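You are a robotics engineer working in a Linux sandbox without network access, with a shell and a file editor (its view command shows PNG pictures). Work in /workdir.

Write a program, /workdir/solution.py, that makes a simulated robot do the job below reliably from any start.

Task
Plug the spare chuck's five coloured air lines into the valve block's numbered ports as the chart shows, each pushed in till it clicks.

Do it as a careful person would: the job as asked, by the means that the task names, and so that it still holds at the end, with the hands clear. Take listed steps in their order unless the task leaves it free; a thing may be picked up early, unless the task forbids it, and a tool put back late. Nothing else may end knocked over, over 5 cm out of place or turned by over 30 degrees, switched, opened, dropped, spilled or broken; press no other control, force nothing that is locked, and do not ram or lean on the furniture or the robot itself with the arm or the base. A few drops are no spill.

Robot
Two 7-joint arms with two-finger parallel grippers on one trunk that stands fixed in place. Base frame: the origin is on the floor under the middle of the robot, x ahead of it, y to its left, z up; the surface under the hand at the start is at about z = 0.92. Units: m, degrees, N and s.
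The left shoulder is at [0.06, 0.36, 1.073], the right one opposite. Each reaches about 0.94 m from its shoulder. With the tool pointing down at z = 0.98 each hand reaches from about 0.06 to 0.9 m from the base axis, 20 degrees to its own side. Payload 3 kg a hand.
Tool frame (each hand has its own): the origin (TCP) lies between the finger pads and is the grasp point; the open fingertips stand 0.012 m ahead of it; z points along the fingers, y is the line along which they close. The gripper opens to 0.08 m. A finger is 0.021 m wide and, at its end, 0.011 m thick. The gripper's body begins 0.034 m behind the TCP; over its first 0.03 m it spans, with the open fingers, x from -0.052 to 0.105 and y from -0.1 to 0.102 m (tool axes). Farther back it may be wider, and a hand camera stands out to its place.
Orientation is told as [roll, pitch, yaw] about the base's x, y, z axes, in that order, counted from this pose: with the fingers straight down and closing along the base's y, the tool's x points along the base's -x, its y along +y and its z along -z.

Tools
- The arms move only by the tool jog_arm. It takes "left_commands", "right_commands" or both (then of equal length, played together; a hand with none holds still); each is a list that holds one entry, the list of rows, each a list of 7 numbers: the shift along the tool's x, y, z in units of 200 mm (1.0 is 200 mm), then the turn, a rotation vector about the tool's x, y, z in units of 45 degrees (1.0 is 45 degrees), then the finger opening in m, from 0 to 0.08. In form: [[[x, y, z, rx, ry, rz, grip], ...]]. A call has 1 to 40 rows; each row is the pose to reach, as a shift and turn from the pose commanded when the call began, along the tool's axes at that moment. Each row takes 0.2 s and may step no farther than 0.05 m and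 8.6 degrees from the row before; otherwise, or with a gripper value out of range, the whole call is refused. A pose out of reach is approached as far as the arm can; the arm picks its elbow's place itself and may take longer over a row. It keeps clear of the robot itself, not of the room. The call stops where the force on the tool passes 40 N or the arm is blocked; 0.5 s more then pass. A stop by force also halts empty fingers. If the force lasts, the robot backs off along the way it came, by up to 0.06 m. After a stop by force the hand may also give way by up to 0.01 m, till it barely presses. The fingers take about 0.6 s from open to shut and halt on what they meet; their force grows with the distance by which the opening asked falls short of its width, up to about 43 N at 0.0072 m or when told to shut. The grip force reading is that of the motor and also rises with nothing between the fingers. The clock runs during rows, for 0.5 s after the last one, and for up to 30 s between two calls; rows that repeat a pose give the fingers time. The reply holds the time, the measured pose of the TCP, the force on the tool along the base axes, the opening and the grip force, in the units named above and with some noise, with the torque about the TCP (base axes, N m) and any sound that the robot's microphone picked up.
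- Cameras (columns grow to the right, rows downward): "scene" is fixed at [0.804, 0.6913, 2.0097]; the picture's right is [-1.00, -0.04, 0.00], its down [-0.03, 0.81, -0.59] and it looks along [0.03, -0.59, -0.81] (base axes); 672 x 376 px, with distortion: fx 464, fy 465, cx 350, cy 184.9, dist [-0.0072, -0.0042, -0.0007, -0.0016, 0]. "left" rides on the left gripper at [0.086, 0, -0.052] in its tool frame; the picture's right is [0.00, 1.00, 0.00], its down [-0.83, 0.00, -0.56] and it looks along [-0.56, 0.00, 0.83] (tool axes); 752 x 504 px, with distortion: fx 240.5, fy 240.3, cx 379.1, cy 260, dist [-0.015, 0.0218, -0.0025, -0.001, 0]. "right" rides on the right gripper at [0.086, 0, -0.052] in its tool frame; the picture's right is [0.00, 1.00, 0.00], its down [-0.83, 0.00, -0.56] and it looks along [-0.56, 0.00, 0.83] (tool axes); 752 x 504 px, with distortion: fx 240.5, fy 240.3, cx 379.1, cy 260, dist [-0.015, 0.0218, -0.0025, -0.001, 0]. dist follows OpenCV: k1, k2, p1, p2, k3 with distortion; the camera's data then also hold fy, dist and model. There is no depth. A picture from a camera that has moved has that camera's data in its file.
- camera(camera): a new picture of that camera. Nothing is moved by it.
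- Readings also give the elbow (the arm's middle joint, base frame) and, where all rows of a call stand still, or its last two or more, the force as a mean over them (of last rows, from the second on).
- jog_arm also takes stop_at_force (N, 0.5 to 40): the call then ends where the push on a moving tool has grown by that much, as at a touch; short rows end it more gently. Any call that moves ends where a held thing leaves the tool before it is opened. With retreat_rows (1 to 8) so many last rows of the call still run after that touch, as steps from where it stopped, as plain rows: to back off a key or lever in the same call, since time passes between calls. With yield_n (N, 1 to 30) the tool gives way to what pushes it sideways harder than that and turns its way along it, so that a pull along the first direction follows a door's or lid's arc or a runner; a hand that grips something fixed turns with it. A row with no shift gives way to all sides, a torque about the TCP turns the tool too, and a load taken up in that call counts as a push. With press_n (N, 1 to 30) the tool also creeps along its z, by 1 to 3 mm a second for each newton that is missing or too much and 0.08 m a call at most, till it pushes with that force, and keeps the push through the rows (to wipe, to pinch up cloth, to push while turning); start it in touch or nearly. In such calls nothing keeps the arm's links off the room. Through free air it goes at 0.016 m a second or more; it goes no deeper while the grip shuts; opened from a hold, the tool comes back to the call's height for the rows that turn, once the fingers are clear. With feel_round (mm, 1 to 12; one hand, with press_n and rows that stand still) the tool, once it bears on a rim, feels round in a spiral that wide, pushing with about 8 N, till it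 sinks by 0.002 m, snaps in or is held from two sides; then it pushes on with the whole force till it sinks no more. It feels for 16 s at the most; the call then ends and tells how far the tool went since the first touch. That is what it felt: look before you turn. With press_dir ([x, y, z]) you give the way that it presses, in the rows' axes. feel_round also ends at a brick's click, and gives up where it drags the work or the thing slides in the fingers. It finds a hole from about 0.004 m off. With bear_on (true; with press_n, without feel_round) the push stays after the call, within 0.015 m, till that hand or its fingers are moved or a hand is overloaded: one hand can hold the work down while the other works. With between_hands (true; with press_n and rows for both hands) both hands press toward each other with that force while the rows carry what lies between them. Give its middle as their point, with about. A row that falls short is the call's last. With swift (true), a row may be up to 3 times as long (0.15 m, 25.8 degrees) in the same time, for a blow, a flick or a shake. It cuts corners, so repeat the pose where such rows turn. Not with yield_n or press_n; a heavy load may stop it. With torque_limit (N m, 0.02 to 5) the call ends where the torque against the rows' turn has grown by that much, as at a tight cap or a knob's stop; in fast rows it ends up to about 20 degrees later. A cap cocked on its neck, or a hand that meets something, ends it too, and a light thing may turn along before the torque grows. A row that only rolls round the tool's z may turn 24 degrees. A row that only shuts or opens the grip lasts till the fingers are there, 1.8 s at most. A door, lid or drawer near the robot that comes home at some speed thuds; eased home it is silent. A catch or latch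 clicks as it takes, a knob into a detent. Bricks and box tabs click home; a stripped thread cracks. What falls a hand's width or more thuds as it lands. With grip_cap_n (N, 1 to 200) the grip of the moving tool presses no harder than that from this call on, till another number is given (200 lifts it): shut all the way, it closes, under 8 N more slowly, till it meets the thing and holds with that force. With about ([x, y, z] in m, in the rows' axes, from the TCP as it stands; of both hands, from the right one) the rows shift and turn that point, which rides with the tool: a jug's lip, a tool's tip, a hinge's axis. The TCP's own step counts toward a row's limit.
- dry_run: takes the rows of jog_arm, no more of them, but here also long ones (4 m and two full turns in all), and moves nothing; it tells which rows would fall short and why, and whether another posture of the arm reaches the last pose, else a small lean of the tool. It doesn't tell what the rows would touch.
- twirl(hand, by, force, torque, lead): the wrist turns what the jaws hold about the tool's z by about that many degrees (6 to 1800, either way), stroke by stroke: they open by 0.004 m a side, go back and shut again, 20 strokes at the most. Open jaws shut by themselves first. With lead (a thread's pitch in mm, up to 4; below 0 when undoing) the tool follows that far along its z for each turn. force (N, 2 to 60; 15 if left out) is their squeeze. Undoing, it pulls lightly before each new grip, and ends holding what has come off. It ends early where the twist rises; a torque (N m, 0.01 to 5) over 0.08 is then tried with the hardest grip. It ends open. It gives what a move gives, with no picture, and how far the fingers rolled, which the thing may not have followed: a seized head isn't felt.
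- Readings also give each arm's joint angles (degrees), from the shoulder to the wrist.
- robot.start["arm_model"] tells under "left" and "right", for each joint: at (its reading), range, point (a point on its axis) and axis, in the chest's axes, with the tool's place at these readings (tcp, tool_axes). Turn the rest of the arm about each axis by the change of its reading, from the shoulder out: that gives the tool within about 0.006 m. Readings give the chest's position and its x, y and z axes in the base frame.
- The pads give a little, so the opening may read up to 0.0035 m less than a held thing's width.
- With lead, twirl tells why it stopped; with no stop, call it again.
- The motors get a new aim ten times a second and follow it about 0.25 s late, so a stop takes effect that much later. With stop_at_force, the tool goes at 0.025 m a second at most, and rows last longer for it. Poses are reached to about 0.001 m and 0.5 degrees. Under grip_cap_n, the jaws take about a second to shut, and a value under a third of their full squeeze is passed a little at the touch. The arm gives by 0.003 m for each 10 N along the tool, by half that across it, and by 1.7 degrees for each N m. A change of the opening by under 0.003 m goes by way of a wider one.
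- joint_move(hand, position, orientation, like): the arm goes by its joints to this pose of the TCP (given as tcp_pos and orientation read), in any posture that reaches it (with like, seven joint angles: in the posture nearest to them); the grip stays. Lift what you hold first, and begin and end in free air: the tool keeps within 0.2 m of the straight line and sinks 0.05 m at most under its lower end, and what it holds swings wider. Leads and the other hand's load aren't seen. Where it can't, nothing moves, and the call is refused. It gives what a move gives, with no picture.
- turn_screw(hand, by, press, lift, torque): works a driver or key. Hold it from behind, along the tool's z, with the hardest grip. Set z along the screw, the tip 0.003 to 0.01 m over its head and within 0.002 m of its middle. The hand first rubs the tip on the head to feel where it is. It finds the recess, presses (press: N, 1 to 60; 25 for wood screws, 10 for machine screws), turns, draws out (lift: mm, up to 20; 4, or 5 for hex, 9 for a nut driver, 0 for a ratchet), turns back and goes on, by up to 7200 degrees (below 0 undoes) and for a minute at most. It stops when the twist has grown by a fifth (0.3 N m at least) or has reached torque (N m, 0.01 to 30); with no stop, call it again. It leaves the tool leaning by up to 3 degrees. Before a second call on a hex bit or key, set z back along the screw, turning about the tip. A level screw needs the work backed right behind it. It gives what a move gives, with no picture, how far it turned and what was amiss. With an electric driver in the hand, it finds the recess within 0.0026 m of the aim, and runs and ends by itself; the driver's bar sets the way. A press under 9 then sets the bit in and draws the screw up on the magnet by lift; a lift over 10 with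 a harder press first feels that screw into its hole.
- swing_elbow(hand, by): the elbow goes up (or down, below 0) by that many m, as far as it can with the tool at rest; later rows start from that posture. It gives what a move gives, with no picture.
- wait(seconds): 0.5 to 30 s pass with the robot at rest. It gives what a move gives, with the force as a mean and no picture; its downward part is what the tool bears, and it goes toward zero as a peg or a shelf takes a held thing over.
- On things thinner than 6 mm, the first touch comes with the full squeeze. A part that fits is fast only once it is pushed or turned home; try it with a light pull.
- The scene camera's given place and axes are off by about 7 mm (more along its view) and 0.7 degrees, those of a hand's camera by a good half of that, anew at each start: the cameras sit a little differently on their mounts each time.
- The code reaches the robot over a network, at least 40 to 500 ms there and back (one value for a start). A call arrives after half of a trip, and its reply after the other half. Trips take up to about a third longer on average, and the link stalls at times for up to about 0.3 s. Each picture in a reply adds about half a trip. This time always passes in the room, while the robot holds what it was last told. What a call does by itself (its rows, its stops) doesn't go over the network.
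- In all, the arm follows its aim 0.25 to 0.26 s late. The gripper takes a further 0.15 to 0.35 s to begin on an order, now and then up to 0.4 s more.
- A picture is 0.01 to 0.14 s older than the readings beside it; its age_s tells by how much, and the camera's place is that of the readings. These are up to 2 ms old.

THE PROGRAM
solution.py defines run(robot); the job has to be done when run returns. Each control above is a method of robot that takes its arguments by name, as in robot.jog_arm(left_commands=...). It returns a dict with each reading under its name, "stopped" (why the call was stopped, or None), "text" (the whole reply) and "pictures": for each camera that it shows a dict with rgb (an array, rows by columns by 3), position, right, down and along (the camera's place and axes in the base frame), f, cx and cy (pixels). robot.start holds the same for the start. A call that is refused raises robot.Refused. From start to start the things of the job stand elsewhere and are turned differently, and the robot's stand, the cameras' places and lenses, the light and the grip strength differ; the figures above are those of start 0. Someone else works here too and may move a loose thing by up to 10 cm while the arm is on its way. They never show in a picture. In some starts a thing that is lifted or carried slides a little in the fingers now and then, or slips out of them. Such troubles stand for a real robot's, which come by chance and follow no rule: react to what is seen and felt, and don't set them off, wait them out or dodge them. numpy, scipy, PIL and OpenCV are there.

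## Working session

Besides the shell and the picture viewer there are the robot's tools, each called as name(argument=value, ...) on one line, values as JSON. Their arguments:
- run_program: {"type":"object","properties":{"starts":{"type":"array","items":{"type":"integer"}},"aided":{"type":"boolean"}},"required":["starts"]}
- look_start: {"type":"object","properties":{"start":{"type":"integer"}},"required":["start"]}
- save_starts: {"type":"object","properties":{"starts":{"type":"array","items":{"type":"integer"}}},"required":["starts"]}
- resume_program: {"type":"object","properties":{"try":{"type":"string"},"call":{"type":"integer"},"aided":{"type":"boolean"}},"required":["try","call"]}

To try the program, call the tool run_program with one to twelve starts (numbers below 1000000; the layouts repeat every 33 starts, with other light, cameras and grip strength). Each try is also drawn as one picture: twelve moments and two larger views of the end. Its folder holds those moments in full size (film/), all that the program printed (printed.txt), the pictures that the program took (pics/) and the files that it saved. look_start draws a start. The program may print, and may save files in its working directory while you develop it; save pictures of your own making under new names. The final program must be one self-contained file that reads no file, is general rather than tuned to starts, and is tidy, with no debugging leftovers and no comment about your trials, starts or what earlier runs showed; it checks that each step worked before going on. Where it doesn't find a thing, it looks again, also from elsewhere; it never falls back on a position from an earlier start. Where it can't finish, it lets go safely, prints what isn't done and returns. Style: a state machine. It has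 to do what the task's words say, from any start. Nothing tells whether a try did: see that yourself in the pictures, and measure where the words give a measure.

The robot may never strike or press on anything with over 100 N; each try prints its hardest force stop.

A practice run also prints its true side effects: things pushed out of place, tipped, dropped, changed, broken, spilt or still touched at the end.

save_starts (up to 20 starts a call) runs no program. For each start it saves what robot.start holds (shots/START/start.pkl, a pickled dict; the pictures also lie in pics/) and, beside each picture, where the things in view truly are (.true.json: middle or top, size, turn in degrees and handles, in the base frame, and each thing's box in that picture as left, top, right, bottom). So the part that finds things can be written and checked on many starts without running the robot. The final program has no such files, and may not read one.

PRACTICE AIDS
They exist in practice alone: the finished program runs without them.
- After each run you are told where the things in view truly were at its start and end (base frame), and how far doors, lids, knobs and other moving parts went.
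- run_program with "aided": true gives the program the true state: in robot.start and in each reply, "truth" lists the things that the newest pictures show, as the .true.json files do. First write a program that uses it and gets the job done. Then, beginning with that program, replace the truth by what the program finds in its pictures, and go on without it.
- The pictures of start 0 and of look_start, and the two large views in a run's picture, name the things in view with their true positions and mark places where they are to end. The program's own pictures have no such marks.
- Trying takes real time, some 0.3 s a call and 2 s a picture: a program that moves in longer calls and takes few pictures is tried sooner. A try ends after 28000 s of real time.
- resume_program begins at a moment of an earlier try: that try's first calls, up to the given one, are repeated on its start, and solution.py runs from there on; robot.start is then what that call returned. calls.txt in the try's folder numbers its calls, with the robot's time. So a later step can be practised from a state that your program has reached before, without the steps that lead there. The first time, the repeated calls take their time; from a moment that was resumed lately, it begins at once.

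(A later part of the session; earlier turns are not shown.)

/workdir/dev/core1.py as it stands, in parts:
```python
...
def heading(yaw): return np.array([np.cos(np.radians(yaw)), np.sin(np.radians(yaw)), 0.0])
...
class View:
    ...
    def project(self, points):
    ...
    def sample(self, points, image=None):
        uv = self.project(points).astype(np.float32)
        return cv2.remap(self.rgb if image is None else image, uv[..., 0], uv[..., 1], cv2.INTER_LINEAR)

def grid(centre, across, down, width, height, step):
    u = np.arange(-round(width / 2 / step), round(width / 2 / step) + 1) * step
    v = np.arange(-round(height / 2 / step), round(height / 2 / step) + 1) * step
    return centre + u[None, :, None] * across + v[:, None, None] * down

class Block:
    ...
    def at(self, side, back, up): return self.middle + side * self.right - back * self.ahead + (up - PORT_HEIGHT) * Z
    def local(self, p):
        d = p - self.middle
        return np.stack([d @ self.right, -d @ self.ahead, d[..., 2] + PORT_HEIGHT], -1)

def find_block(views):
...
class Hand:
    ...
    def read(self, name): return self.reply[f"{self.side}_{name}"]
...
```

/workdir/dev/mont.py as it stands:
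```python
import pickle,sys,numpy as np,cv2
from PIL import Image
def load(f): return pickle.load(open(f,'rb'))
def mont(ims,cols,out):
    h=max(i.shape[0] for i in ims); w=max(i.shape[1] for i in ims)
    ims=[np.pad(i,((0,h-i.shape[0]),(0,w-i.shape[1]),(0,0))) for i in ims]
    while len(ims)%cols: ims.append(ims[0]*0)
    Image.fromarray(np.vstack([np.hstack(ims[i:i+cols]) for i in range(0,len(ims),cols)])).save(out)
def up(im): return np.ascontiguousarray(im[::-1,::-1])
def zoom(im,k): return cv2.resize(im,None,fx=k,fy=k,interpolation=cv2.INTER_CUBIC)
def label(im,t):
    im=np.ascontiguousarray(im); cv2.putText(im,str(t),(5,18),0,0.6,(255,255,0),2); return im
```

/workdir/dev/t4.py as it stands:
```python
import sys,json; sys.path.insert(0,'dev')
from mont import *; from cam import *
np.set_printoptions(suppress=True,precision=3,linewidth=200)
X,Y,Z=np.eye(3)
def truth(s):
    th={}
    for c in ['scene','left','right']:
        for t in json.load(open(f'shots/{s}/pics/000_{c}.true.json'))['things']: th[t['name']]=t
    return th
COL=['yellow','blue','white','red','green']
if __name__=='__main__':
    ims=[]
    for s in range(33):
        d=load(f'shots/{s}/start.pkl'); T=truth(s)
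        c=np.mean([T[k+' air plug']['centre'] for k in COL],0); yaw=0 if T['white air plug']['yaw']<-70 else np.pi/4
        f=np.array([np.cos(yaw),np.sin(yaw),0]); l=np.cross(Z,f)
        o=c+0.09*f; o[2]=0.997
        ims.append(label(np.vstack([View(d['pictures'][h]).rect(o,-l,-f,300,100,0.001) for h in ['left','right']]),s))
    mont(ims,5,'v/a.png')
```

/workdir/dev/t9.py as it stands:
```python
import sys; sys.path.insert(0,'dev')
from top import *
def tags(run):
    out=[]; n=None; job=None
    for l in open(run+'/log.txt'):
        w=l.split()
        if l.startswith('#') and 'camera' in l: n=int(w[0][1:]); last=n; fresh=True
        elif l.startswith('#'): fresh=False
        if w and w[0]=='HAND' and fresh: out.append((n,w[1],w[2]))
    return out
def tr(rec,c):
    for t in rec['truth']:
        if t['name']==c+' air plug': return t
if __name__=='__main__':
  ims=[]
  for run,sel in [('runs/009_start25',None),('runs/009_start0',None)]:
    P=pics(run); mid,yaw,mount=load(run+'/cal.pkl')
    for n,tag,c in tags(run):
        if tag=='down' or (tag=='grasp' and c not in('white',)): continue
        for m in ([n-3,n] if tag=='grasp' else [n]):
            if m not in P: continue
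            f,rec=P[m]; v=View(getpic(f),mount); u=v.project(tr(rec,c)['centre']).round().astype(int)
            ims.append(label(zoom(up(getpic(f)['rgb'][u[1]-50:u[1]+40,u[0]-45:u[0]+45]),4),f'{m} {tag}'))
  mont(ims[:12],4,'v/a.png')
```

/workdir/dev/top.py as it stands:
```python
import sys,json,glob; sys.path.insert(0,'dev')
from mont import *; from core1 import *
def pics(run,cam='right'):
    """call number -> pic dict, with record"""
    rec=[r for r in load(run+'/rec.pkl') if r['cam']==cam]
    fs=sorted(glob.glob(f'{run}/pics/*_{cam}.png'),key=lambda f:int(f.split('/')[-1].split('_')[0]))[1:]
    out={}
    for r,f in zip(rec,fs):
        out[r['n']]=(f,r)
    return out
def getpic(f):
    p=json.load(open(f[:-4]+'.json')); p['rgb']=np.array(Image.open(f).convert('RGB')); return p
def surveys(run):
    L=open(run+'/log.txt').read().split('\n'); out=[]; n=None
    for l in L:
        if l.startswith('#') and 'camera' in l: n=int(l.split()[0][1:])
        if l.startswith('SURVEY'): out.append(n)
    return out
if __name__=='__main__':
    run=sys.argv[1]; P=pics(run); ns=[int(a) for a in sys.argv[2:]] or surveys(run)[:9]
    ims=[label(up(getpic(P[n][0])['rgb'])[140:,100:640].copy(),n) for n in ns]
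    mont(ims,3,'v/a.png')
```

View /workdir/v/a.png

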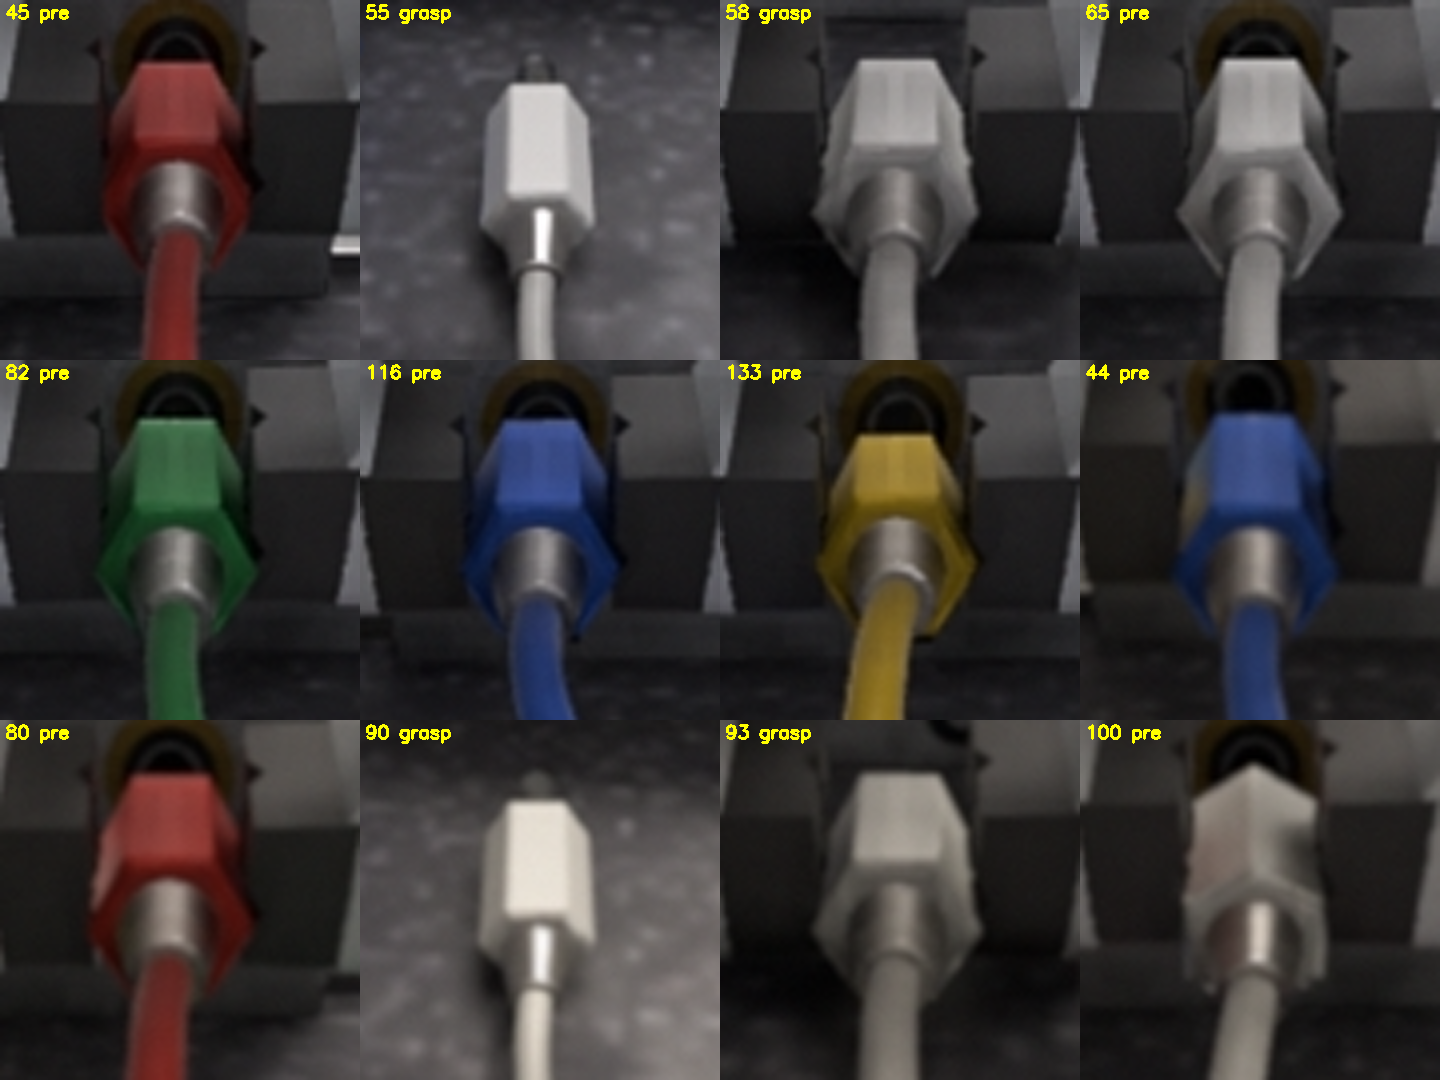

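```bash
cd /workdir; cat > dev/plug.py <<'E'

SLEEVE_REAR, SLEEVE_FRONT, SLEEVE_RADIUS, PLUG_END = -0.014, 0.010, 0.0081, 0.023
LYING_HEIGHT = 0.007


class Plug:
    """Pose of a plug: its middle, and its axes (x toward the nipple, z through a flat of the sleeve)."""

    def __init__(self, centre, yaw, pitch=0.0, roll=0.0):
        self.centre, self.yaw, self.pitch, self.roll = np.array(centre, float), yaw, pitch, roll
        self.rot = Rot.from_euler("xyz", [roll, -pitch, yaw], degrees=True).as_matrix()
        self.axis = self.rot[:, 0]

    def nudged(self, change):
        """The pose shifted by change[:3] (mm; ahead, left, up) and turned by change[3:] (yaw, pitch, roll)."""
        ahead = heading(self.yaw)
        shift = change[0] * ahead + change[1] * np.cross(Z, ahead) + change[2] * Z
        return Plug(self.centre + shift / 1000, self.yaw + change[3], self.pitch + change[4], self.roll + change[5])

    def ring(self, along, radius, corners):
        angle = np.arange(corners) * 2 * np.pi / corners
        return self.centre + np.c_[np.full(corners, along), radius * np.cos(angle), radius * np.sin(angle)] @ self.rot.T

    def draw(self, view, pixels, blur):
        """Soft masks of the sleeve's faces, the ferrule and the nipple over the given pixels."""
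        def fill(outline):
            edge = np.roll(outline, -1, 0) - outline
            normal = edge[:, ::-1] * [1, -1] / np.maximum(np.linalg.norm(edge, axis=1), 1e-6)[:, None]
            return expit(((outline * normal).sum(1) - pixels @ normal.T).min(-1) / blur)

        def hull(*rings):
            outline = view.project(np.vstack(rings))
            return fill(outline[cv2.convexHull(outline.astype(np.float32), returnPoints=False)[:, 0]])

        rear, front = (view.project(self.ring(along, SLEEVE_RADIUS, 6)) for along in (SLEEVE_REAR, SLEEVE_FRONT))
        faces = [fill(np.array([rear[k], rear[k - 1], front[k - 1], front[k]])) for k in range(6)]
        faces = np.array(faces + [fill(rear), fill(front[::-1])])
        near = hull(self.ring(SLEEVE_REAR, 0.0046, 10), self.ring(-PLUG_END, 0.0035, 10))
        far = hull(self.ring(SLEEVE_FRONT, 0.003, 10), self.ring(PLUG_END, 0.003, 10))
        if self.axis @ (view.pos - self.centre) > 0:
            near, far = far, near
        return np.concatenate([faces * (1 - near), [near, far * (1 - faces.sum(0))]])


def fit_plug(views, plug, slack):
    """Move the plug's pose till its drawing explains the edges in the views. Slack: how far each
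    of the six numbers of Plug.nudged may plausibly change. Returns the pose and the share explained."""
    slack = np.array(slack, float)
    for blur, detail in ((1.2, 7.0), (0.5, 3.0)):
        patches = []
        for view in views:
            outline = view.project(np.vstack([plug.ring(SLEEVE_REAR - 0.003, SLEEVE_RADIUS + 0.004, 12),
                                              plug.ring(SLEEVE_FRONT + 0.003, SLEEVE_RADIUS + 0.004, 12)]))
            low, high = outline.min(0).astype(int) - 6, outline.max(0).astype(int) + 7
            if (low < 0).any() or (high > view.rgb.shape[1::-1]).any():
                continue
            inside = np.zeros(high[::-1] - low[::-1], np.uint8)
            cv2.fillConvexPoly(inside, cv2.convexHull((outline - low).astype(np.int32)), 1)
            patch = np.sqrt(view.rgb[low[1]:high[1], low[0]:high[0]])
            patch = cv2.GaussianBlur(patch - 0.6 * patch.mean(2, keepdims=True), (0, 0), blur)
            edges = (patch - cv2.GaussianBlur(patch, (0, 0), detail))[inside > 0]
            pixels = np.stack(np.meshgrid(np.arange(low[0], high[0]), np.arange(low[1], high[1])), -1)
            patches.append((view, pixels, inside > 0, edges / np.linalg.norm(edges)))
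        if not patches:
            return plug, 0.0

        def misfit(x):
            trial, rest = plug.nudged(x * slack), []
            for view, pixels, inside, edges in patches:
                masks = np.ascontiguousarray(np.moveaxis(trial.draw(view, pixels, blur), 0, -1), np.float32)
                basis = (masks - cv2.GaussianBlur(masks, (0, 0), detail))[inside].astype(float)
                shades = np.linalg.solve(basis.T @ basis + 0.3 * np.eye(basis.shape[1]), basis.T @ edges)
                rest.append((edges - basis @ shades).ravel())
            return np.concatenate(rest + [0.04 * x])

        x = np.zeros(6)
        rest = misfit(x)
        for _ in range(12):
            slope = np.array([(misfit(x + 0.01 * e) - rest) / 0.01 for e in np.eye(6)])
            step = np.linalg.solve(slope @ slope.T, -slope @ rest)
            gain, moved = min(((g, misfit(x + g * step)) for g in (0.0, 1.0, 2.5)), key=lambda t: t[1] @ t[1])
            x, rest = x + gain * step, moved
            if np.abs(gain * step).max() < 0.01:
                break
        plug = plug.nudged(x * slack)
    return plug, 1 - rest[:-6] @ rest[:-6] / len(patches)
E
cat > dev/t10.py <<'E'
import sys,time; sys.path.insert(0,'dev')
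from t9 import *
from scipy.special import expit
exec(open('dev/plug.py').read())
np.set_printoptions(suppress=True,precision=1,linewidth=200,floatmode='fixed',sign=' ')
rng=np.random.default_rng(0)
def tplug(t): return Plug(t['centre'],t['yaw']+90,t['tilt']-90)
def diff(p,t):
    a=heading(t.yaw); d=(p.centre-t.centre)*1000
    return np.array([d@a,d@np.cross(Z,a),d[2],p.yaw-t.yaw,p.pitch-t.pitch,p.roll])
def overlay(v,p):
    u=v.project(p.centre).round().astype(int); k=4
    im=zoom(v.rgb[u[1]-45:u[1]+45,u[0]-45:u[0]+45],k).clip(0,255).astype(np.uint8)
    f=lambda P:((v.project(P)-u+45+0.5)*k-0.5).round().astype(np.int32)
    r,fr=f(p.ring(SLEEVE_REAR,SLEEVE_RADIUS,6)),f(p.ring(SLEEVE_FRONT,SLEEVE_RADIUS,6))
    cv2.polylines(im,[r,fr,f(p.ring(SLEEVE_REAR,0.0046,10)),f(p.ring(-PLUG_END,0.0035,10))]+[np.array([a,b]) for a,b in zip(r,fr)],True,(255,0,255),1)
    return up(im)
if __name__=='__main__':
  ims=[];E={'lying':[],'held':[]}
  for run in ['runs/009_start25','runs/009_start0','runs/009_start12']:
    P=pics(run); mid,yaw,mount=load(run+'/cal.pkl')
    for n,tag,c in tags(run):
        if tag=='grasp':
            ns=[m for m in P if m<n][-3:]; kind='lying'; sl=[4,4,4,10,10,8]; noise=[1.5,1.5,1.5,5,3,0]
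        elif tag=='pre': ns=[n]; kind='held'; sl=[4,0.5,4,2,10,20]; noise=[1.5,0.2,1.5,1,3,0]
        else: continue
        V=[View(getpic(P[m][0]),mount) for m in ns]; t=tplug(tr(P[ns[-1]][1],c))
        t0=time.time(); p,q=fit_plug(V,t.nudged(rng.normal(size=6)*noise),sl)
        print(run[-7:],n,kind,c.ljust(6),diff(p,t),round(q,2),round(time.time()-t0,1)); E[kind].append(diff(p,t))
        if c in('white','blue'): ims.append(overlay(V[-1],p))
  for k in E: print(k,np.mean(E[k],0),np.std(E[k],0))
  mont(ims[:12],4,'v/a.png')
E
OMP_NUM_THREADS=1 python dev/t10.py
```

```text
start25 25 lying green  [ 0.6  0.1 -1.5 -0.7 -1.7  2.1] 0.4 1.7
start25 40 lying red    [ 0.2  0.4 -0.9 -0.8 -1.6  0.3] 0.53 1.1
start25 45 held red    [ 0.3  0.2  0.2 -0.8  0.0  0.6] 0.27 1.3
start25 58 lying white  [ 0.1 -0.0 -1.0  0.1 -0.7 -0.2] 0.46 1.5
start25 65 held white  [ 2.7 -0.2 -1.1  0.1  2.4 -0.4] 0.44 1.0
start25 78 lying green  [ 0.1  0.1 -1.2 -0.1 -1.7  1.2] 0.4 1.4
start25 82 held green  [ 2.7  0.3 -0.8 -0.3  1.2  0.8] 0.28 1.2
start25 95 lying yellow [-0.2  0.0 -0.7 -0.3 -1.7 -0.2] 0.52 1.6
start25 110 lying blue   [ 0.1  0.6 -0.7  0.4 -1.6  0.7] 0.5 1.4
start25 116 held blue   [ 0.9 -0.4 -0.1 -0.7  0.4 -0.5] 0.32 0.9
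start25 129 lying yellow [-0.2  0.5 -1.0  0.3 -0.6 -0.8] 0.5 1.5
start25 133 held yellow [-0.5  0.1 -0.5  0.3 -0.7 -0.4] 0.34 1.0
_start0 25 lying yellow [ 0.5  0.5 -0.3 -0.8 -1.0 -0.0] 0.55 1.4
_start0 40 lying blue   [ 0.3  0.4  0.0 -0.6 -1.9 -0.2] 0.5 1.6
_start0 44 held blue   [-0.3  0.5  0.7 -0.3  0.4  0.2] 0.35 0.9
_start0 58 lying green  [ 1.2  0.5 -1.0 -1.3 -1.2  1.3] 0.45 1.5
_start0 73 lying red    [-0.2  0.1  0.2 -0.8 -1.8  0.8] 0.54 1.2
_start0 80 held red    [ 1.4  0.6  0.1 -0.1  0.3  0.6] 0.36 1.1
_start0 93 lying white  [ 0.1  0.4 -0.6 -1.1 -0.6 -0.9] 0.47 1.8
_start0 100 held white  [ 4.8  0.4 -1.9 -2.3  5.9 30.6] 0.37 1.3
start12 25 lying green  [-0.4  0.9 -1.3  0.4 -2.0  2.4] 0.42 1.3
start12 40 lying red    [-0.2  0.7 -0.4 -0.7 -0.9  0.6] 0.55 1.4
start12 45 held red    [ 0.7  0.2 -0.9  0.3  0.6 -0.1] 0.36 1.1
start12 58 lying white  [-0.1  0.3 -0.9 -0.1  0.6 -0.7] 0.51 1.6
start12 65 held white  [ 2.4 -0.0 -1.2 -0.4  3.9  0.4] 0.41 2.0
start12 78 lying yellow [-0.9  0.2 -0.8  0.9 -1.2  0.6] 0.57 2.0
start12 93 lying blue   [ 0.5  0.5 -1.5  0.3 -0.5  1.0] 0.53 1.4
start12 97 held blue   [-2.1  0.7  0.3  0.5 -0.6  0.6] 0.32 1.6
lying [ 0.1  0.4 -0.8 -0.3 -1.2  0.5] [ 0.5  0.2  0.5  0.6  0.6  0.9]
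held [ 1.2  0.2 -0.5 -0.3  1.3  3.0] [ 1.8  0.3  0.7  0.7  1.9  8.8]
```

View /workdir/v/a.png

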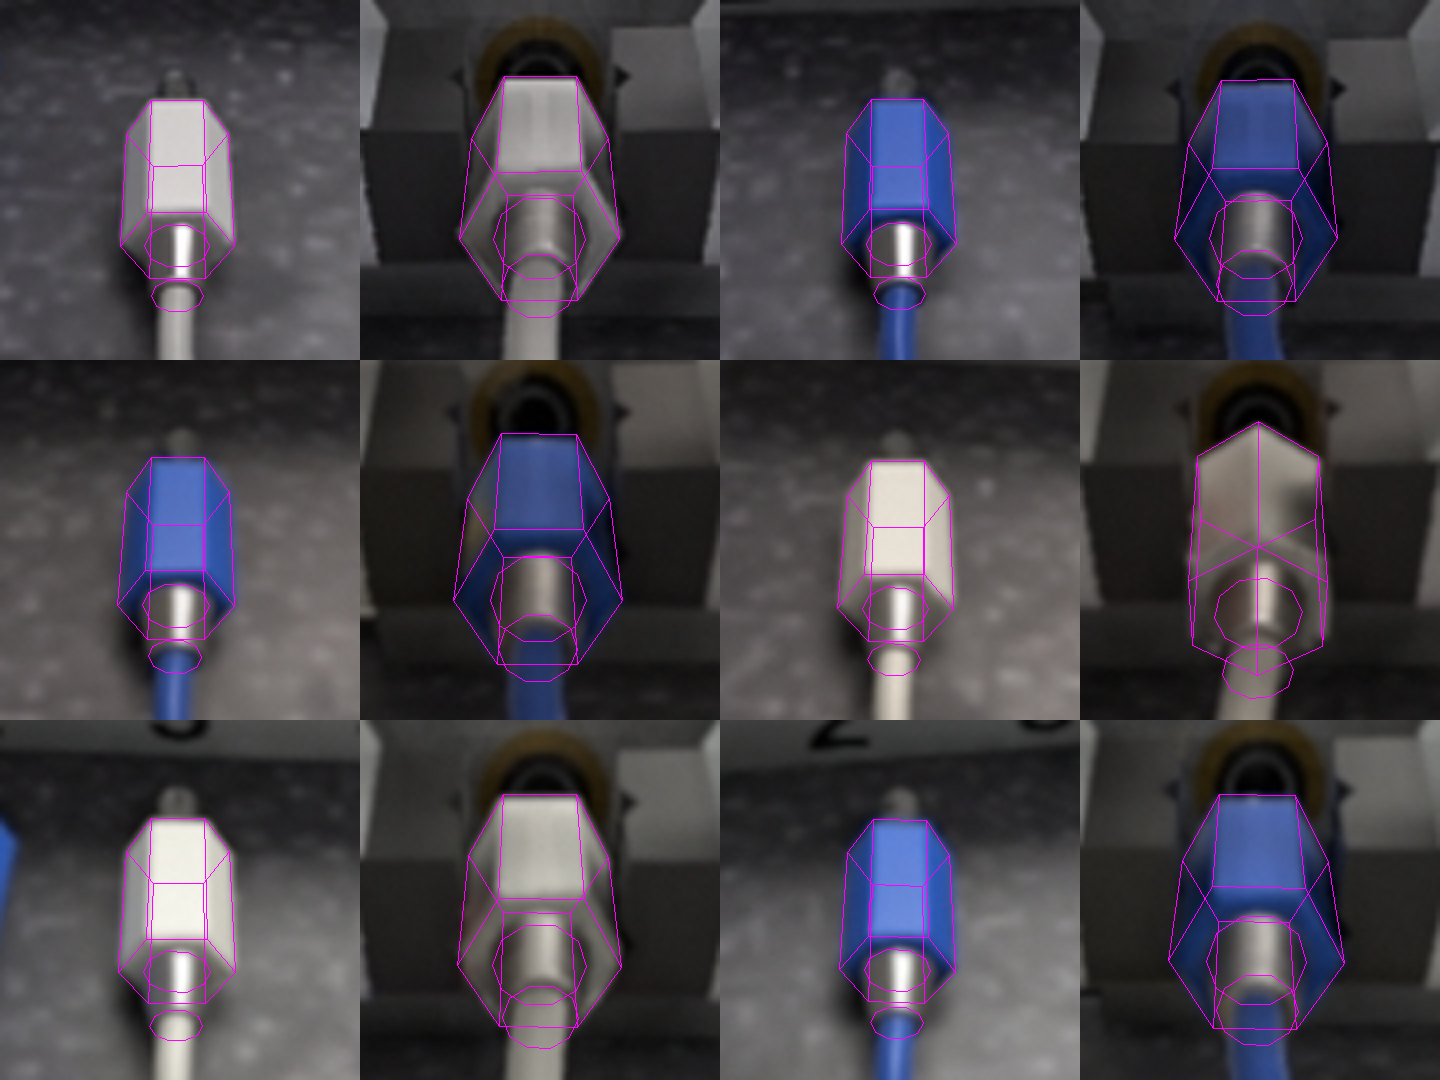

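```bash
cd /workdir; python - <<'E'
s=open('dev/plug.py').read()
s=s.replace("for blur, detail in ((1.2, 7.0), (0.5, 3.0)):","for blur, detail in ((1.2, (21, 21)), (0.5, (9, 9))):")
s=s.replace("cv2.GaussianBlur(patch, (0, 0), detail)","cv2.blur(patch, detail)").replace("cv2.GaussianBlur(masks, (0, 0), detail)","cv2.blur(masks, detail)")
s=s.replace("""            return expit(((outline * normal).sum(1) - pixels @ normal.T).min(-1) / blur)
""","""            depth = np.float32((outline * normal).sum(1))[:, None] - np.float32(normal) @ pixels.reshape(2, -1)
            return 0.5 + 0.5 * np.tanh(depth.min(0) / (2 * blur)).reshape(pixels.shape[1:])
""")
s=s.replace("pixels = np.stack(np.meshgrid(np.arange(low[0], high[0]), np.arange(low[1], high[1])), -1)","pixels = np.float32(np.meshgrid(np.arange(low[0], high[0]), np.arange(low[1], high[1])))")
s=s.replace("self.ring(SLEEVE_REAR, 0.0046, 10), self.ring(-PLUG_END, 0.0035, 10)","self.ring(SLEEVE_REAR, FR[0], 10), self.ring(FR[2], FR[1], 10)").replace("LYING_HEIGHT = 0.007","LYING_HEIGHT = 0.007\nFR=[0.0046,0.0035,-0.023]")
open('dev/plug.py','w').write(s)
E
cat > dev/t11.py <<'E'
import t10
from t10 import *
cases=[]
for run in ['runs/009_start25','runs/009_start0','runs/009_start12']:
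    P=pics(run); mid,yaw,mount=load(run+'/cal.pkl')
    for n,tag,c in tags(run):
        if tag=='grasp': ns=[m for m in P if m<n][-3:]; kind='lying'; sl=[4,4,4,10,10,8]
        elif tag=='pre': ns=[n]; kind='held'; sl=[4,0.5,4,2,10,20]
        else: continue
        cases.append((kind,[View(getpic(P[m][0]),mount) for m in ns],tplug(tr(P[ns[-1]][1],c)),sl))
def ev(**kw):
    old={k:getattr(t10,k) for k in kw}
    for k,v in kw.items(): setattr(t10,k,v)
    E={'lying':[],'held':[]}; t0=time.time()
    for kind,V,t,sl in cases:
        p,q=fit_plug(V,t,sl); d=diff(p,t); E[kind].append([*d[:5],d[2]+23*np.radians(d[4]),100*q])
    print(kw,round(time.time()-t0))
    for k in E: print('   ',k,np.mean(E[k],0),np.std(E[k],0)[:-1])
    for k,v in old.items(): setattr(t10,k,v)
ev()
ev(SLEEVE_REAR=-0.0135); ev(SLEEVE_REAR=-0.013); ev(SLEEVE_RADIUS=0.0078); ev(SLEEVE_FRONT=0.0095); ev(FR=[0.0042,0.0035,-0.023]);ev(FR=[0.005,0.0035,-0.023]); ev(FR=[0.0046,0.0035,-0.021])
E
OMP_NUM_THREADS=1 python dev/t11.py
```

```text
{} 7
    lying [ 0.1  0.4 -0.8 -0.2 -1.3 -1.4 46.8] [ 0.4  0.2  0.5  0.7  0.6  0.5]
    held [ 1.5  0.2 -0.6 -0.3  1.2 -0.2 32.2] [ 1.8  0.3  0.7  0.6  1.2  0.6]
{'SLEEVE_REAR': -0.0135} 7
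    lying [-0.1  0.4 -0.7 -0.3 -0.4 -0.9 47.6] [ 0.4  0.2  0.4  0.6  0.6  0.4]
    held [ 1.2  0.2 -0.6 -0.4  1.8  0.1 32.2] [ 2.4  0.3  1.1  0.7  1.3  0.9]
{'SLEEVE_REAR': -0.013} 7
    lying [-0.4  0.3 -0.6 -0.4  0.7 -0.4 48.2] [ 0.5  0.2  0.4  0.6  0.6  0.4]
    held [ 0.5  0.2 -0.4 -0.4  2.0  0.4 32.9] [ 1.9  0.3  0.8  0.7  1.3  0.8]
{'SLEEVE_RADIUS': 0.0078} 7
    lying [-0.1  0.3 -0.4 -0.3 -1.2 -0.9 46.9] [ 0.5  0.2  0.4  0.7  0.5  0.4]
    held [-1.0  0.2  0.5 -0.3  0.8  0.8 33.4] [ 2.3  0.3  1.1  0.7  1.2  0.9]
{'SLEEVE_FRONT': 0.0095} 7
    lying [ 0.3  0.4 -0.7 -0.3 -0.4 -0.8 47.5] [ 0.4  0.2  0.4  0.6  0.6  0.5]
    held [ 1.7  0.2 -0.6 -0.5  1.9  0.2 31.9] [ 2.5  0.3  1.2  0.7  1.3  1.0]
{'FR': [0.0042, 0.0035, -0.023]} 7
    lying [ 0.1  0.4 -0.8 -0.5 -1.6 -1.5 45.5] [ 0.5  0.2  0.4  0.7  0.7  0.5]
    held [ 1.8  0.2 -0.8 -0.5  1.7 -0.1 30.2] [ 2.0  0.3  0.9  0.6  1.2  0.8]
{'FR': [0.005, 0.0035, -0.023]} 7
    lying [ 0.1  0.4 -0.8 -0.1 -1.1 -1.2 47.5] [ 0.4  0.2  0.4  0.6  0.5  0.4]
    held [ 2.2  0.2 -1.0 -0.3  1.6 -0.3 34.0] [ 2.1  0.3  1.0  0.7  1.2  0.8]
{'FR': [0.0046, 0.0035, -0.021]} 7
    lying [ 0.2  0.4 -0.9 -0.3 -1.3 -1.4 46.8] [ 0.4  0.2  0.4  0.7  0.6  0.4]
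    held [ 1.5  0.2 -0.6 -0.4  1.7  0.1 30.7] [ 1.7  0.3  0.7  0.7  1.0  0.6]
```

```bash
cd /workdir; python - <<'E'
s=open('dev/plug.py').read()
s=s.replace("-0.014, 0.010, 0.0081, 0.023","-0.0134, 0.0098, 0.0079, 0.023").replace("\nFR=[0.0046,0.0035,-0.023]","").replace("FR[0]","0.005").replace("FR[2], FR[1]","-PLUG_END, 0.0035")
s+='''

HUES = {"red": 2, "yellow": 48, "green": 135, "blue": 220}
COLOURS = (*HUES, "white")


def colour_map(view, block, colour):
    """How much each pixel looks like the colour (0 to 1), with the bench taken as dark grey."""
    bench = view.sample(grid(block.at(0, 0.07, 0), block.right, block.ahead, 0.3, 0.1, 0.005))
    bench = bench[bench.sum(2) > 0]
    rgb = cv2.GaussianBlur(view.rgb, (0, 0), 0.8) / np.median(bench, 0)
    hue, saturation, value = cv2.split(cv2.cvtColor(rgb, cv2.COLOR_RGB2HSV))
    if colour == "white":
        return np.clip(value - 1, 0, 1) * np.clip((0.45 - saturation) / 0.15, 0, 1)
    off_hue = np.abs((hue - HUES[colour] + 180) % 360 - 180)
    return np.clip((saturation - 0.25) / 0.3, 0, 1) * np.clip((32 - off_hue) / 12, 0, 1) * np.clip(value / 0.4, 0, 1)


def find_plug(views, block, colour):
    """Search the space before the block for the sleeve of this colour, with its line behind it."""
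    maps = [colour_map(view, block, colour) for view in views]
    planes = np.array([grid(block.at(0.03, 0.125, up), block.right, block.ahead, 0.44, 0.24, 0.002)
                       for up in (0.011, 0.02, 0.03, 0.04)])
    thick = np.array([cv2.blur(shown, (5, 5)) - cv2.blur(shown, (15, 15)) for shown in
                      (np.min([v.sample(plane, m) for v, m in zip(views, maps)], 0) for plane in planes)])
    seeds = planes.reshape(-1, 3)[np.argsort(thick, None)[-400:]] - 0.004 * Z

    parts = [[(x, y, z) for x in (-11, -6, -2, 3, 8) for y, z in ((-6, 2), (0, 7), (6, 2))],
             [(x, -12, 0) for x in (-11, -6, -2, 3, 8)], [(x, 12, 0) for x in (-11, -6, -2, 3, 8)],
             [(14, y, 7) for y in (-4, 0, 4)] + [(26, 0, 7), (32, 0, 3)],
             [(-18, -6, 5), (-18, 6, 5), (-24, -6, 3), (-24, 6, 3)], [(x, 0, 0) for x in (-26, -29, -32)]]
    weights = np.concatenate([np.full(len(part), w / len(part)) for part, w in zip(parts, (1, -0.35, -0.35, -0.3, -0.2, 0.25))])
    marks = np.concatenate(parts) / 1000
    chance = np.random.default_rng(0)
    poses = np.c_[np.repeat(seeds, 10, 0), block.yaw + chance.uniform(-180, 180, 4000), np.zeros(4000)]
    for spread in (1.0, 0.8, 0.6, 0.4, 0.3, 0.2, 0.1):
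        poses = poses + spread * chance.normal(size=poses.shape) * [0.003, 0.003, 0.003, 12, 8]
        poses[:, 2] = np.maximum(poses[:, 2], block.bench + LYING_HEIGHT)
        turns = Rot.from_euler("yz", np.c_[-poses[:, 4], poses[:, 3]], degrees=True).as_matrix()
        points = poses[:, None, :3] + marks @ turns.transpose(0, 2, 1)
        scores = np.mean([v.sample(points, m) @ weights for v, m in zip(views, maps)], 0) - 0.002 * np.abs(poses[:, 4])
        best = poses[np.argsort(scores)[::-1][:40]]
        poses = np.repeat(best, 30, 0)
    if scores.max() < 0.35:
        return None
    plug, explained = fit_plug(views, Plug(best[0, :3], *best[0, 3:]), (4, 4, 4, 10, 10, 8))
    DBG[:]=scores.max(),explained,Plug(best[0, :3], *best[0, 3:])
    return plug if explained > 0.2 else None
DBG=[0,0,0]
'''
open('dev/plug.py','w').write(s)
E
cat > dev/t12.py <<'E'
from t10 import *
import t10
E=[]
for run in sys.argv[1:]:
    P=pics(run); mid,yaw,mount=load(run+'/cal.pkl'); b=Block(mid,yaw); S=surveys(run); K=sorted(P)
    prs=[(K[1],K[2])]+[(n,K[K.index(n)+1]) for n in S[:8] if n!=K[-1]]
    for ns in prs:
        V=[View(getpic(P[m][0]),mount) for m in ns]
        for c in COLOURS:
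            t=tr(P[ns[0]][1],c)
            if t is None: continue
            t=tplug(t); t0=time.time(); DBG[:]=0,0,t
            p=find_plug(V,b,c); seated=t.centre[2]>0.95
            d=diff(p,t) if p else np.full(6,np.nan)
            if not p or np.abs(d[:3]).max()>2 or np.abs(d[3:5]).max()>4: print(run[-7:],ns,c,'seated' if seated else '',d,diff(DBG[2],t),np.round(DBG[:2],2)*100)
            else: E.append([seated,c=='white',*d,100*DBG[0],100*DBG[1],time.time()-t0])
E=np.array(E)
for s in (0,1):
  for w in (0,1):
    e=E[(E[:,0]==s)&(E[:,1]==w),2:]
    if len(e): print('seated',s,'white',w,len(e),e.mean(0),e.std(0)[:6],e.min(0)[6:8])
E
OMP_NUM_THREADS=1 python dev/t12.py runs/009_start{25,0,12}
```

```text
start25 (18, 20) yellow  [ nan  nan  nan  nan  nan  nan] [  -5.7   -9.0    0.7 -140.1    7.2    0.0] [ 66.0  17.0]
start25 (51, 53) green  [-2.8  2.4  1.9  0.7 -0.4  5.2] [-3.1  0.4 -0.4 -2.6 -0.1  0.0] [ 110.0   32.0]
start25 (71, 73) yellow  [  39.3  -40.1   23.3 -137.8    8.1   -7.3] [  34.0  -40.5   26.6 -140.9   17.8    0.0] [ 64.0  27.0]
_start0 (33, 35) yellow  [-1.6 -1.2  2.6  1.0 -0.5  1.5] [-4.7 -3.3  6.2  1.7 -0.0  0.0] [ 125.0   54.0]
_start0 (33, 35) green  [-1.3  2.3  1.9 -1.0 -0.2  4.3] [-1.1  1.8  1.5 -3.1  0.1  0.0] [ 98.0  38.0]
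_start0 (66, 68) yellow  [-2.8 -2.4  3.4  0.9 -1.0  2.7] [-2.5 -1.1  2.0  3.9  0.1  0.0] [ 114.0   54.0]
_start0 (108, 110) red seated [-2.7  1.2  2.1 -0.5  0.7 -1.0] [ 1.9 -0.6 -1.1  0.6  4.5  0.0] [ 122.0   37.0]
_start0 (117, 119) red seated [-2.3  1.0  1.4 -0.6  0.6 -0.9] [-0.2 -0.4 -1.0 -0.7  4.0  0.0] [ 123.0   37.0]
start12 (18, 20) yellow  [-2.4  0.2 -0.1  0.7  0.8  6.6] [-1.5  0.4 -0.4 -0.1  0.0  0.0] [ 93.0  57.0]
start12 (33, 35) yellow  [-2.5 -0.2  0.4  0.6  1.5  7.3] [-3.1 -1.3  3.4  1.4  0.7  0.0] [ 109.0   62.0]
start12 (51, 53) green  [-4.0  4.6  4.7 -1.9 -2.4  4.2] [-0.4  1.0  0.1 -2.8  0.2  0.0] [ 107.0   34.0]
start12 (86, 88) yellow  [-2.9  0.0  1.0  1.2 -0.3  1.8] [-3.3  0.9 -0.1  2.3  2.0  0.0] [ 125.0   55.0]
start12 (86, 88) white seated [-2.3  1.0  0.5 -1.0 -0.5 -2.2] [-1.3  0.5 -1.1  1.7 -0.4  0.0] [ 95.0  30.0]
start12 (103, 105) yellow  [-2.1 -0.3  0.1 -0.3  0.5  0.0] [-0.9  0.8 -1.4 -2.6  5.0  0.0] [ 125.0   52.0]
start12 (103, 105) green  [ nan  nan  nan  nan  nan  nan] [ 0.0  0.0  0.0  0.0  0.0  0.0] [ 0  0]
start12 (103, 105) blue seated [-2.1  0.2  0.1  1.0 -1.6  0.0] [-1.5  0.3 -1.0 -3.6  0.4  0.0] [ 121.0   38.0]
start12 (103, 105) white seated [ nan  nan  nan  nan  nan  nan] [-5.7  1.5  2.3 -3.3 -0.3  0.0] [ 87.0  18.0]
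start12 (112, 114) yellow  [-2.2  0.5 -0.3 -0.1  0.9  0.1] [-1.1  1.4 -1.4 -2.2  4.1  0.0] [ 125.0   53.0]
start12 (112, 114) green  [ nan  nan  nan  nan  nan  nan] [ 0.0  0.0  0.0  0.0  0.0  0.0] [ 0  0]
start12 (112, 114) blue seated [-2.1  0.6  0.3  0.2 -0.8  0.2] [-1.5  0.6 -0.8 -4.2 -1.2  0.0] [ 122.0   40.0]
start12 (112, 114) white seated [ nan  nan  nan  nan  nan  nan] [-5.6  1.4  1.8 -3.1  0.1  0.0] [ 89.0  18.0]
start12 (121, 123) yellow  [-3.1  0.2  0.6  0.4  0.4 -0.2] [-1.9  1.5 -1.4 -1.6  4.0  0.0] [ 125.0   53.0]
start12 (121, 123) green  [ nan  nan  nan  nan  nan  nan] [ 0.0  0.0  0.0  0.0  0.0  0.0] [ 0  0]
start12 (121, 123) blue seated [-2.8  0.6  0.7  0.0 -0.5 -0.5] [-2.9  0.4 -0.5 -4.4 -2.1  0.0] [ 121.0   41.0]
start12 (121, 123) white seated [ nan  nan  nan  nan  nan  nan] [-5.5  1.3  1.9 -4.0 -0.9  0.0] [ 88.0  18.0]
seated 0 white 0 60 [ -0.5   0.4   0.2  -0.4   0.8   0.8 112.2  49.4   0.3] [ 0.7  0.4  0.7  0.8  0.7  2.1] [ 88.4  29.6]
seated 0 white 1 17 [ -0.5   0.2   0.2  -0.1   0.5  -0.7 107.4  51.6   0.3] [ 0.5  0.2  0.5  0.7  0.6  1.2] [ 95.5  42.3]
seated 1 white 0 23 [ -0.1   0.5  -0.0   0.6   0.5  -0.5 111.8  35.6   0.3] [ 0.5  0.6  0.5  1.3  1.5  2.5] [ 102.5   29.9]
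seated 1 white 1 5 [-1.4  0.3  0.2 -0.6  0.1 -1.1 94.8 32.0  0.3] [ 0.5  0.5  0.4  0.4  0.5  0.5] [ 92.1  29.4]
```

```bash
cd /workdir; python - <<'E'
import sys,glob; sys.path.insert(0,'dev')
from mont import *
fs=sorted(f for f in glob.glob('runs/00[79]*/pics/002_left.png'))
ims=[label(up(np.array(Image.open(f).convert('RGB')))[60:420,120:640].copy(),f[5:17]) for f in fs[:6]]
mont(ims,3,'v/a.png')
E
python - <<'E'
import sys; sys.path.insert(0,'dev')
from t4 import *
from core1 import *
for s in range(33):
    d=load(f'shots/{s}/start.pkl'); T=truth(s)
    b=find_block([View(d['pictures'][h]) for h in ('left','right')])
    t=T['port chart']; print(s,(b.local(np.array(t['centre']))[:2]*1000).round().astype(int),round((t['yaw']+90-b.yaw+180)%360-180),end=' | ')
E
```

```text
0 [-371  126] 1 | 1 [-370   91] 38 | 2 [-408  111] 17 | 3 [-406    8] -1 | 4 [-393  100] -26 | 5 [-408  -21] 1 | 6 [-398   90] -16 | 7 [-381   74] 21 | 8 [-398   77] -7 | 9 [-399    5] 3 | 10 [-396   -9] 2 | 11 [-399   19] -5 | 12 [-393   38] 4 | 13 [-400    9] 0 | 14 [-385   45] -6 | 15 [-404   70] -2 | 16 [-396   55] -3 | 17 [-375   41] 6 | 18 [-381   75] -28 | 19 [-384  141] 12 | 20 [-399  105] -17 | 21 [-396  -14] 9 | 22 [-400    9] -4 | 23 [-379   87] -39 | 24 [-385   73] 5 | 25 [-391   36] -1 | 26 [-390   66] 25 | 27 [-385    8] -4 | 28 [-400    7] -18 | 29 [-401   -8] -7 | 30 [-369   91] 8 | 31 [-383   48] 19 | 32 [-400    8] 10 | 
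```

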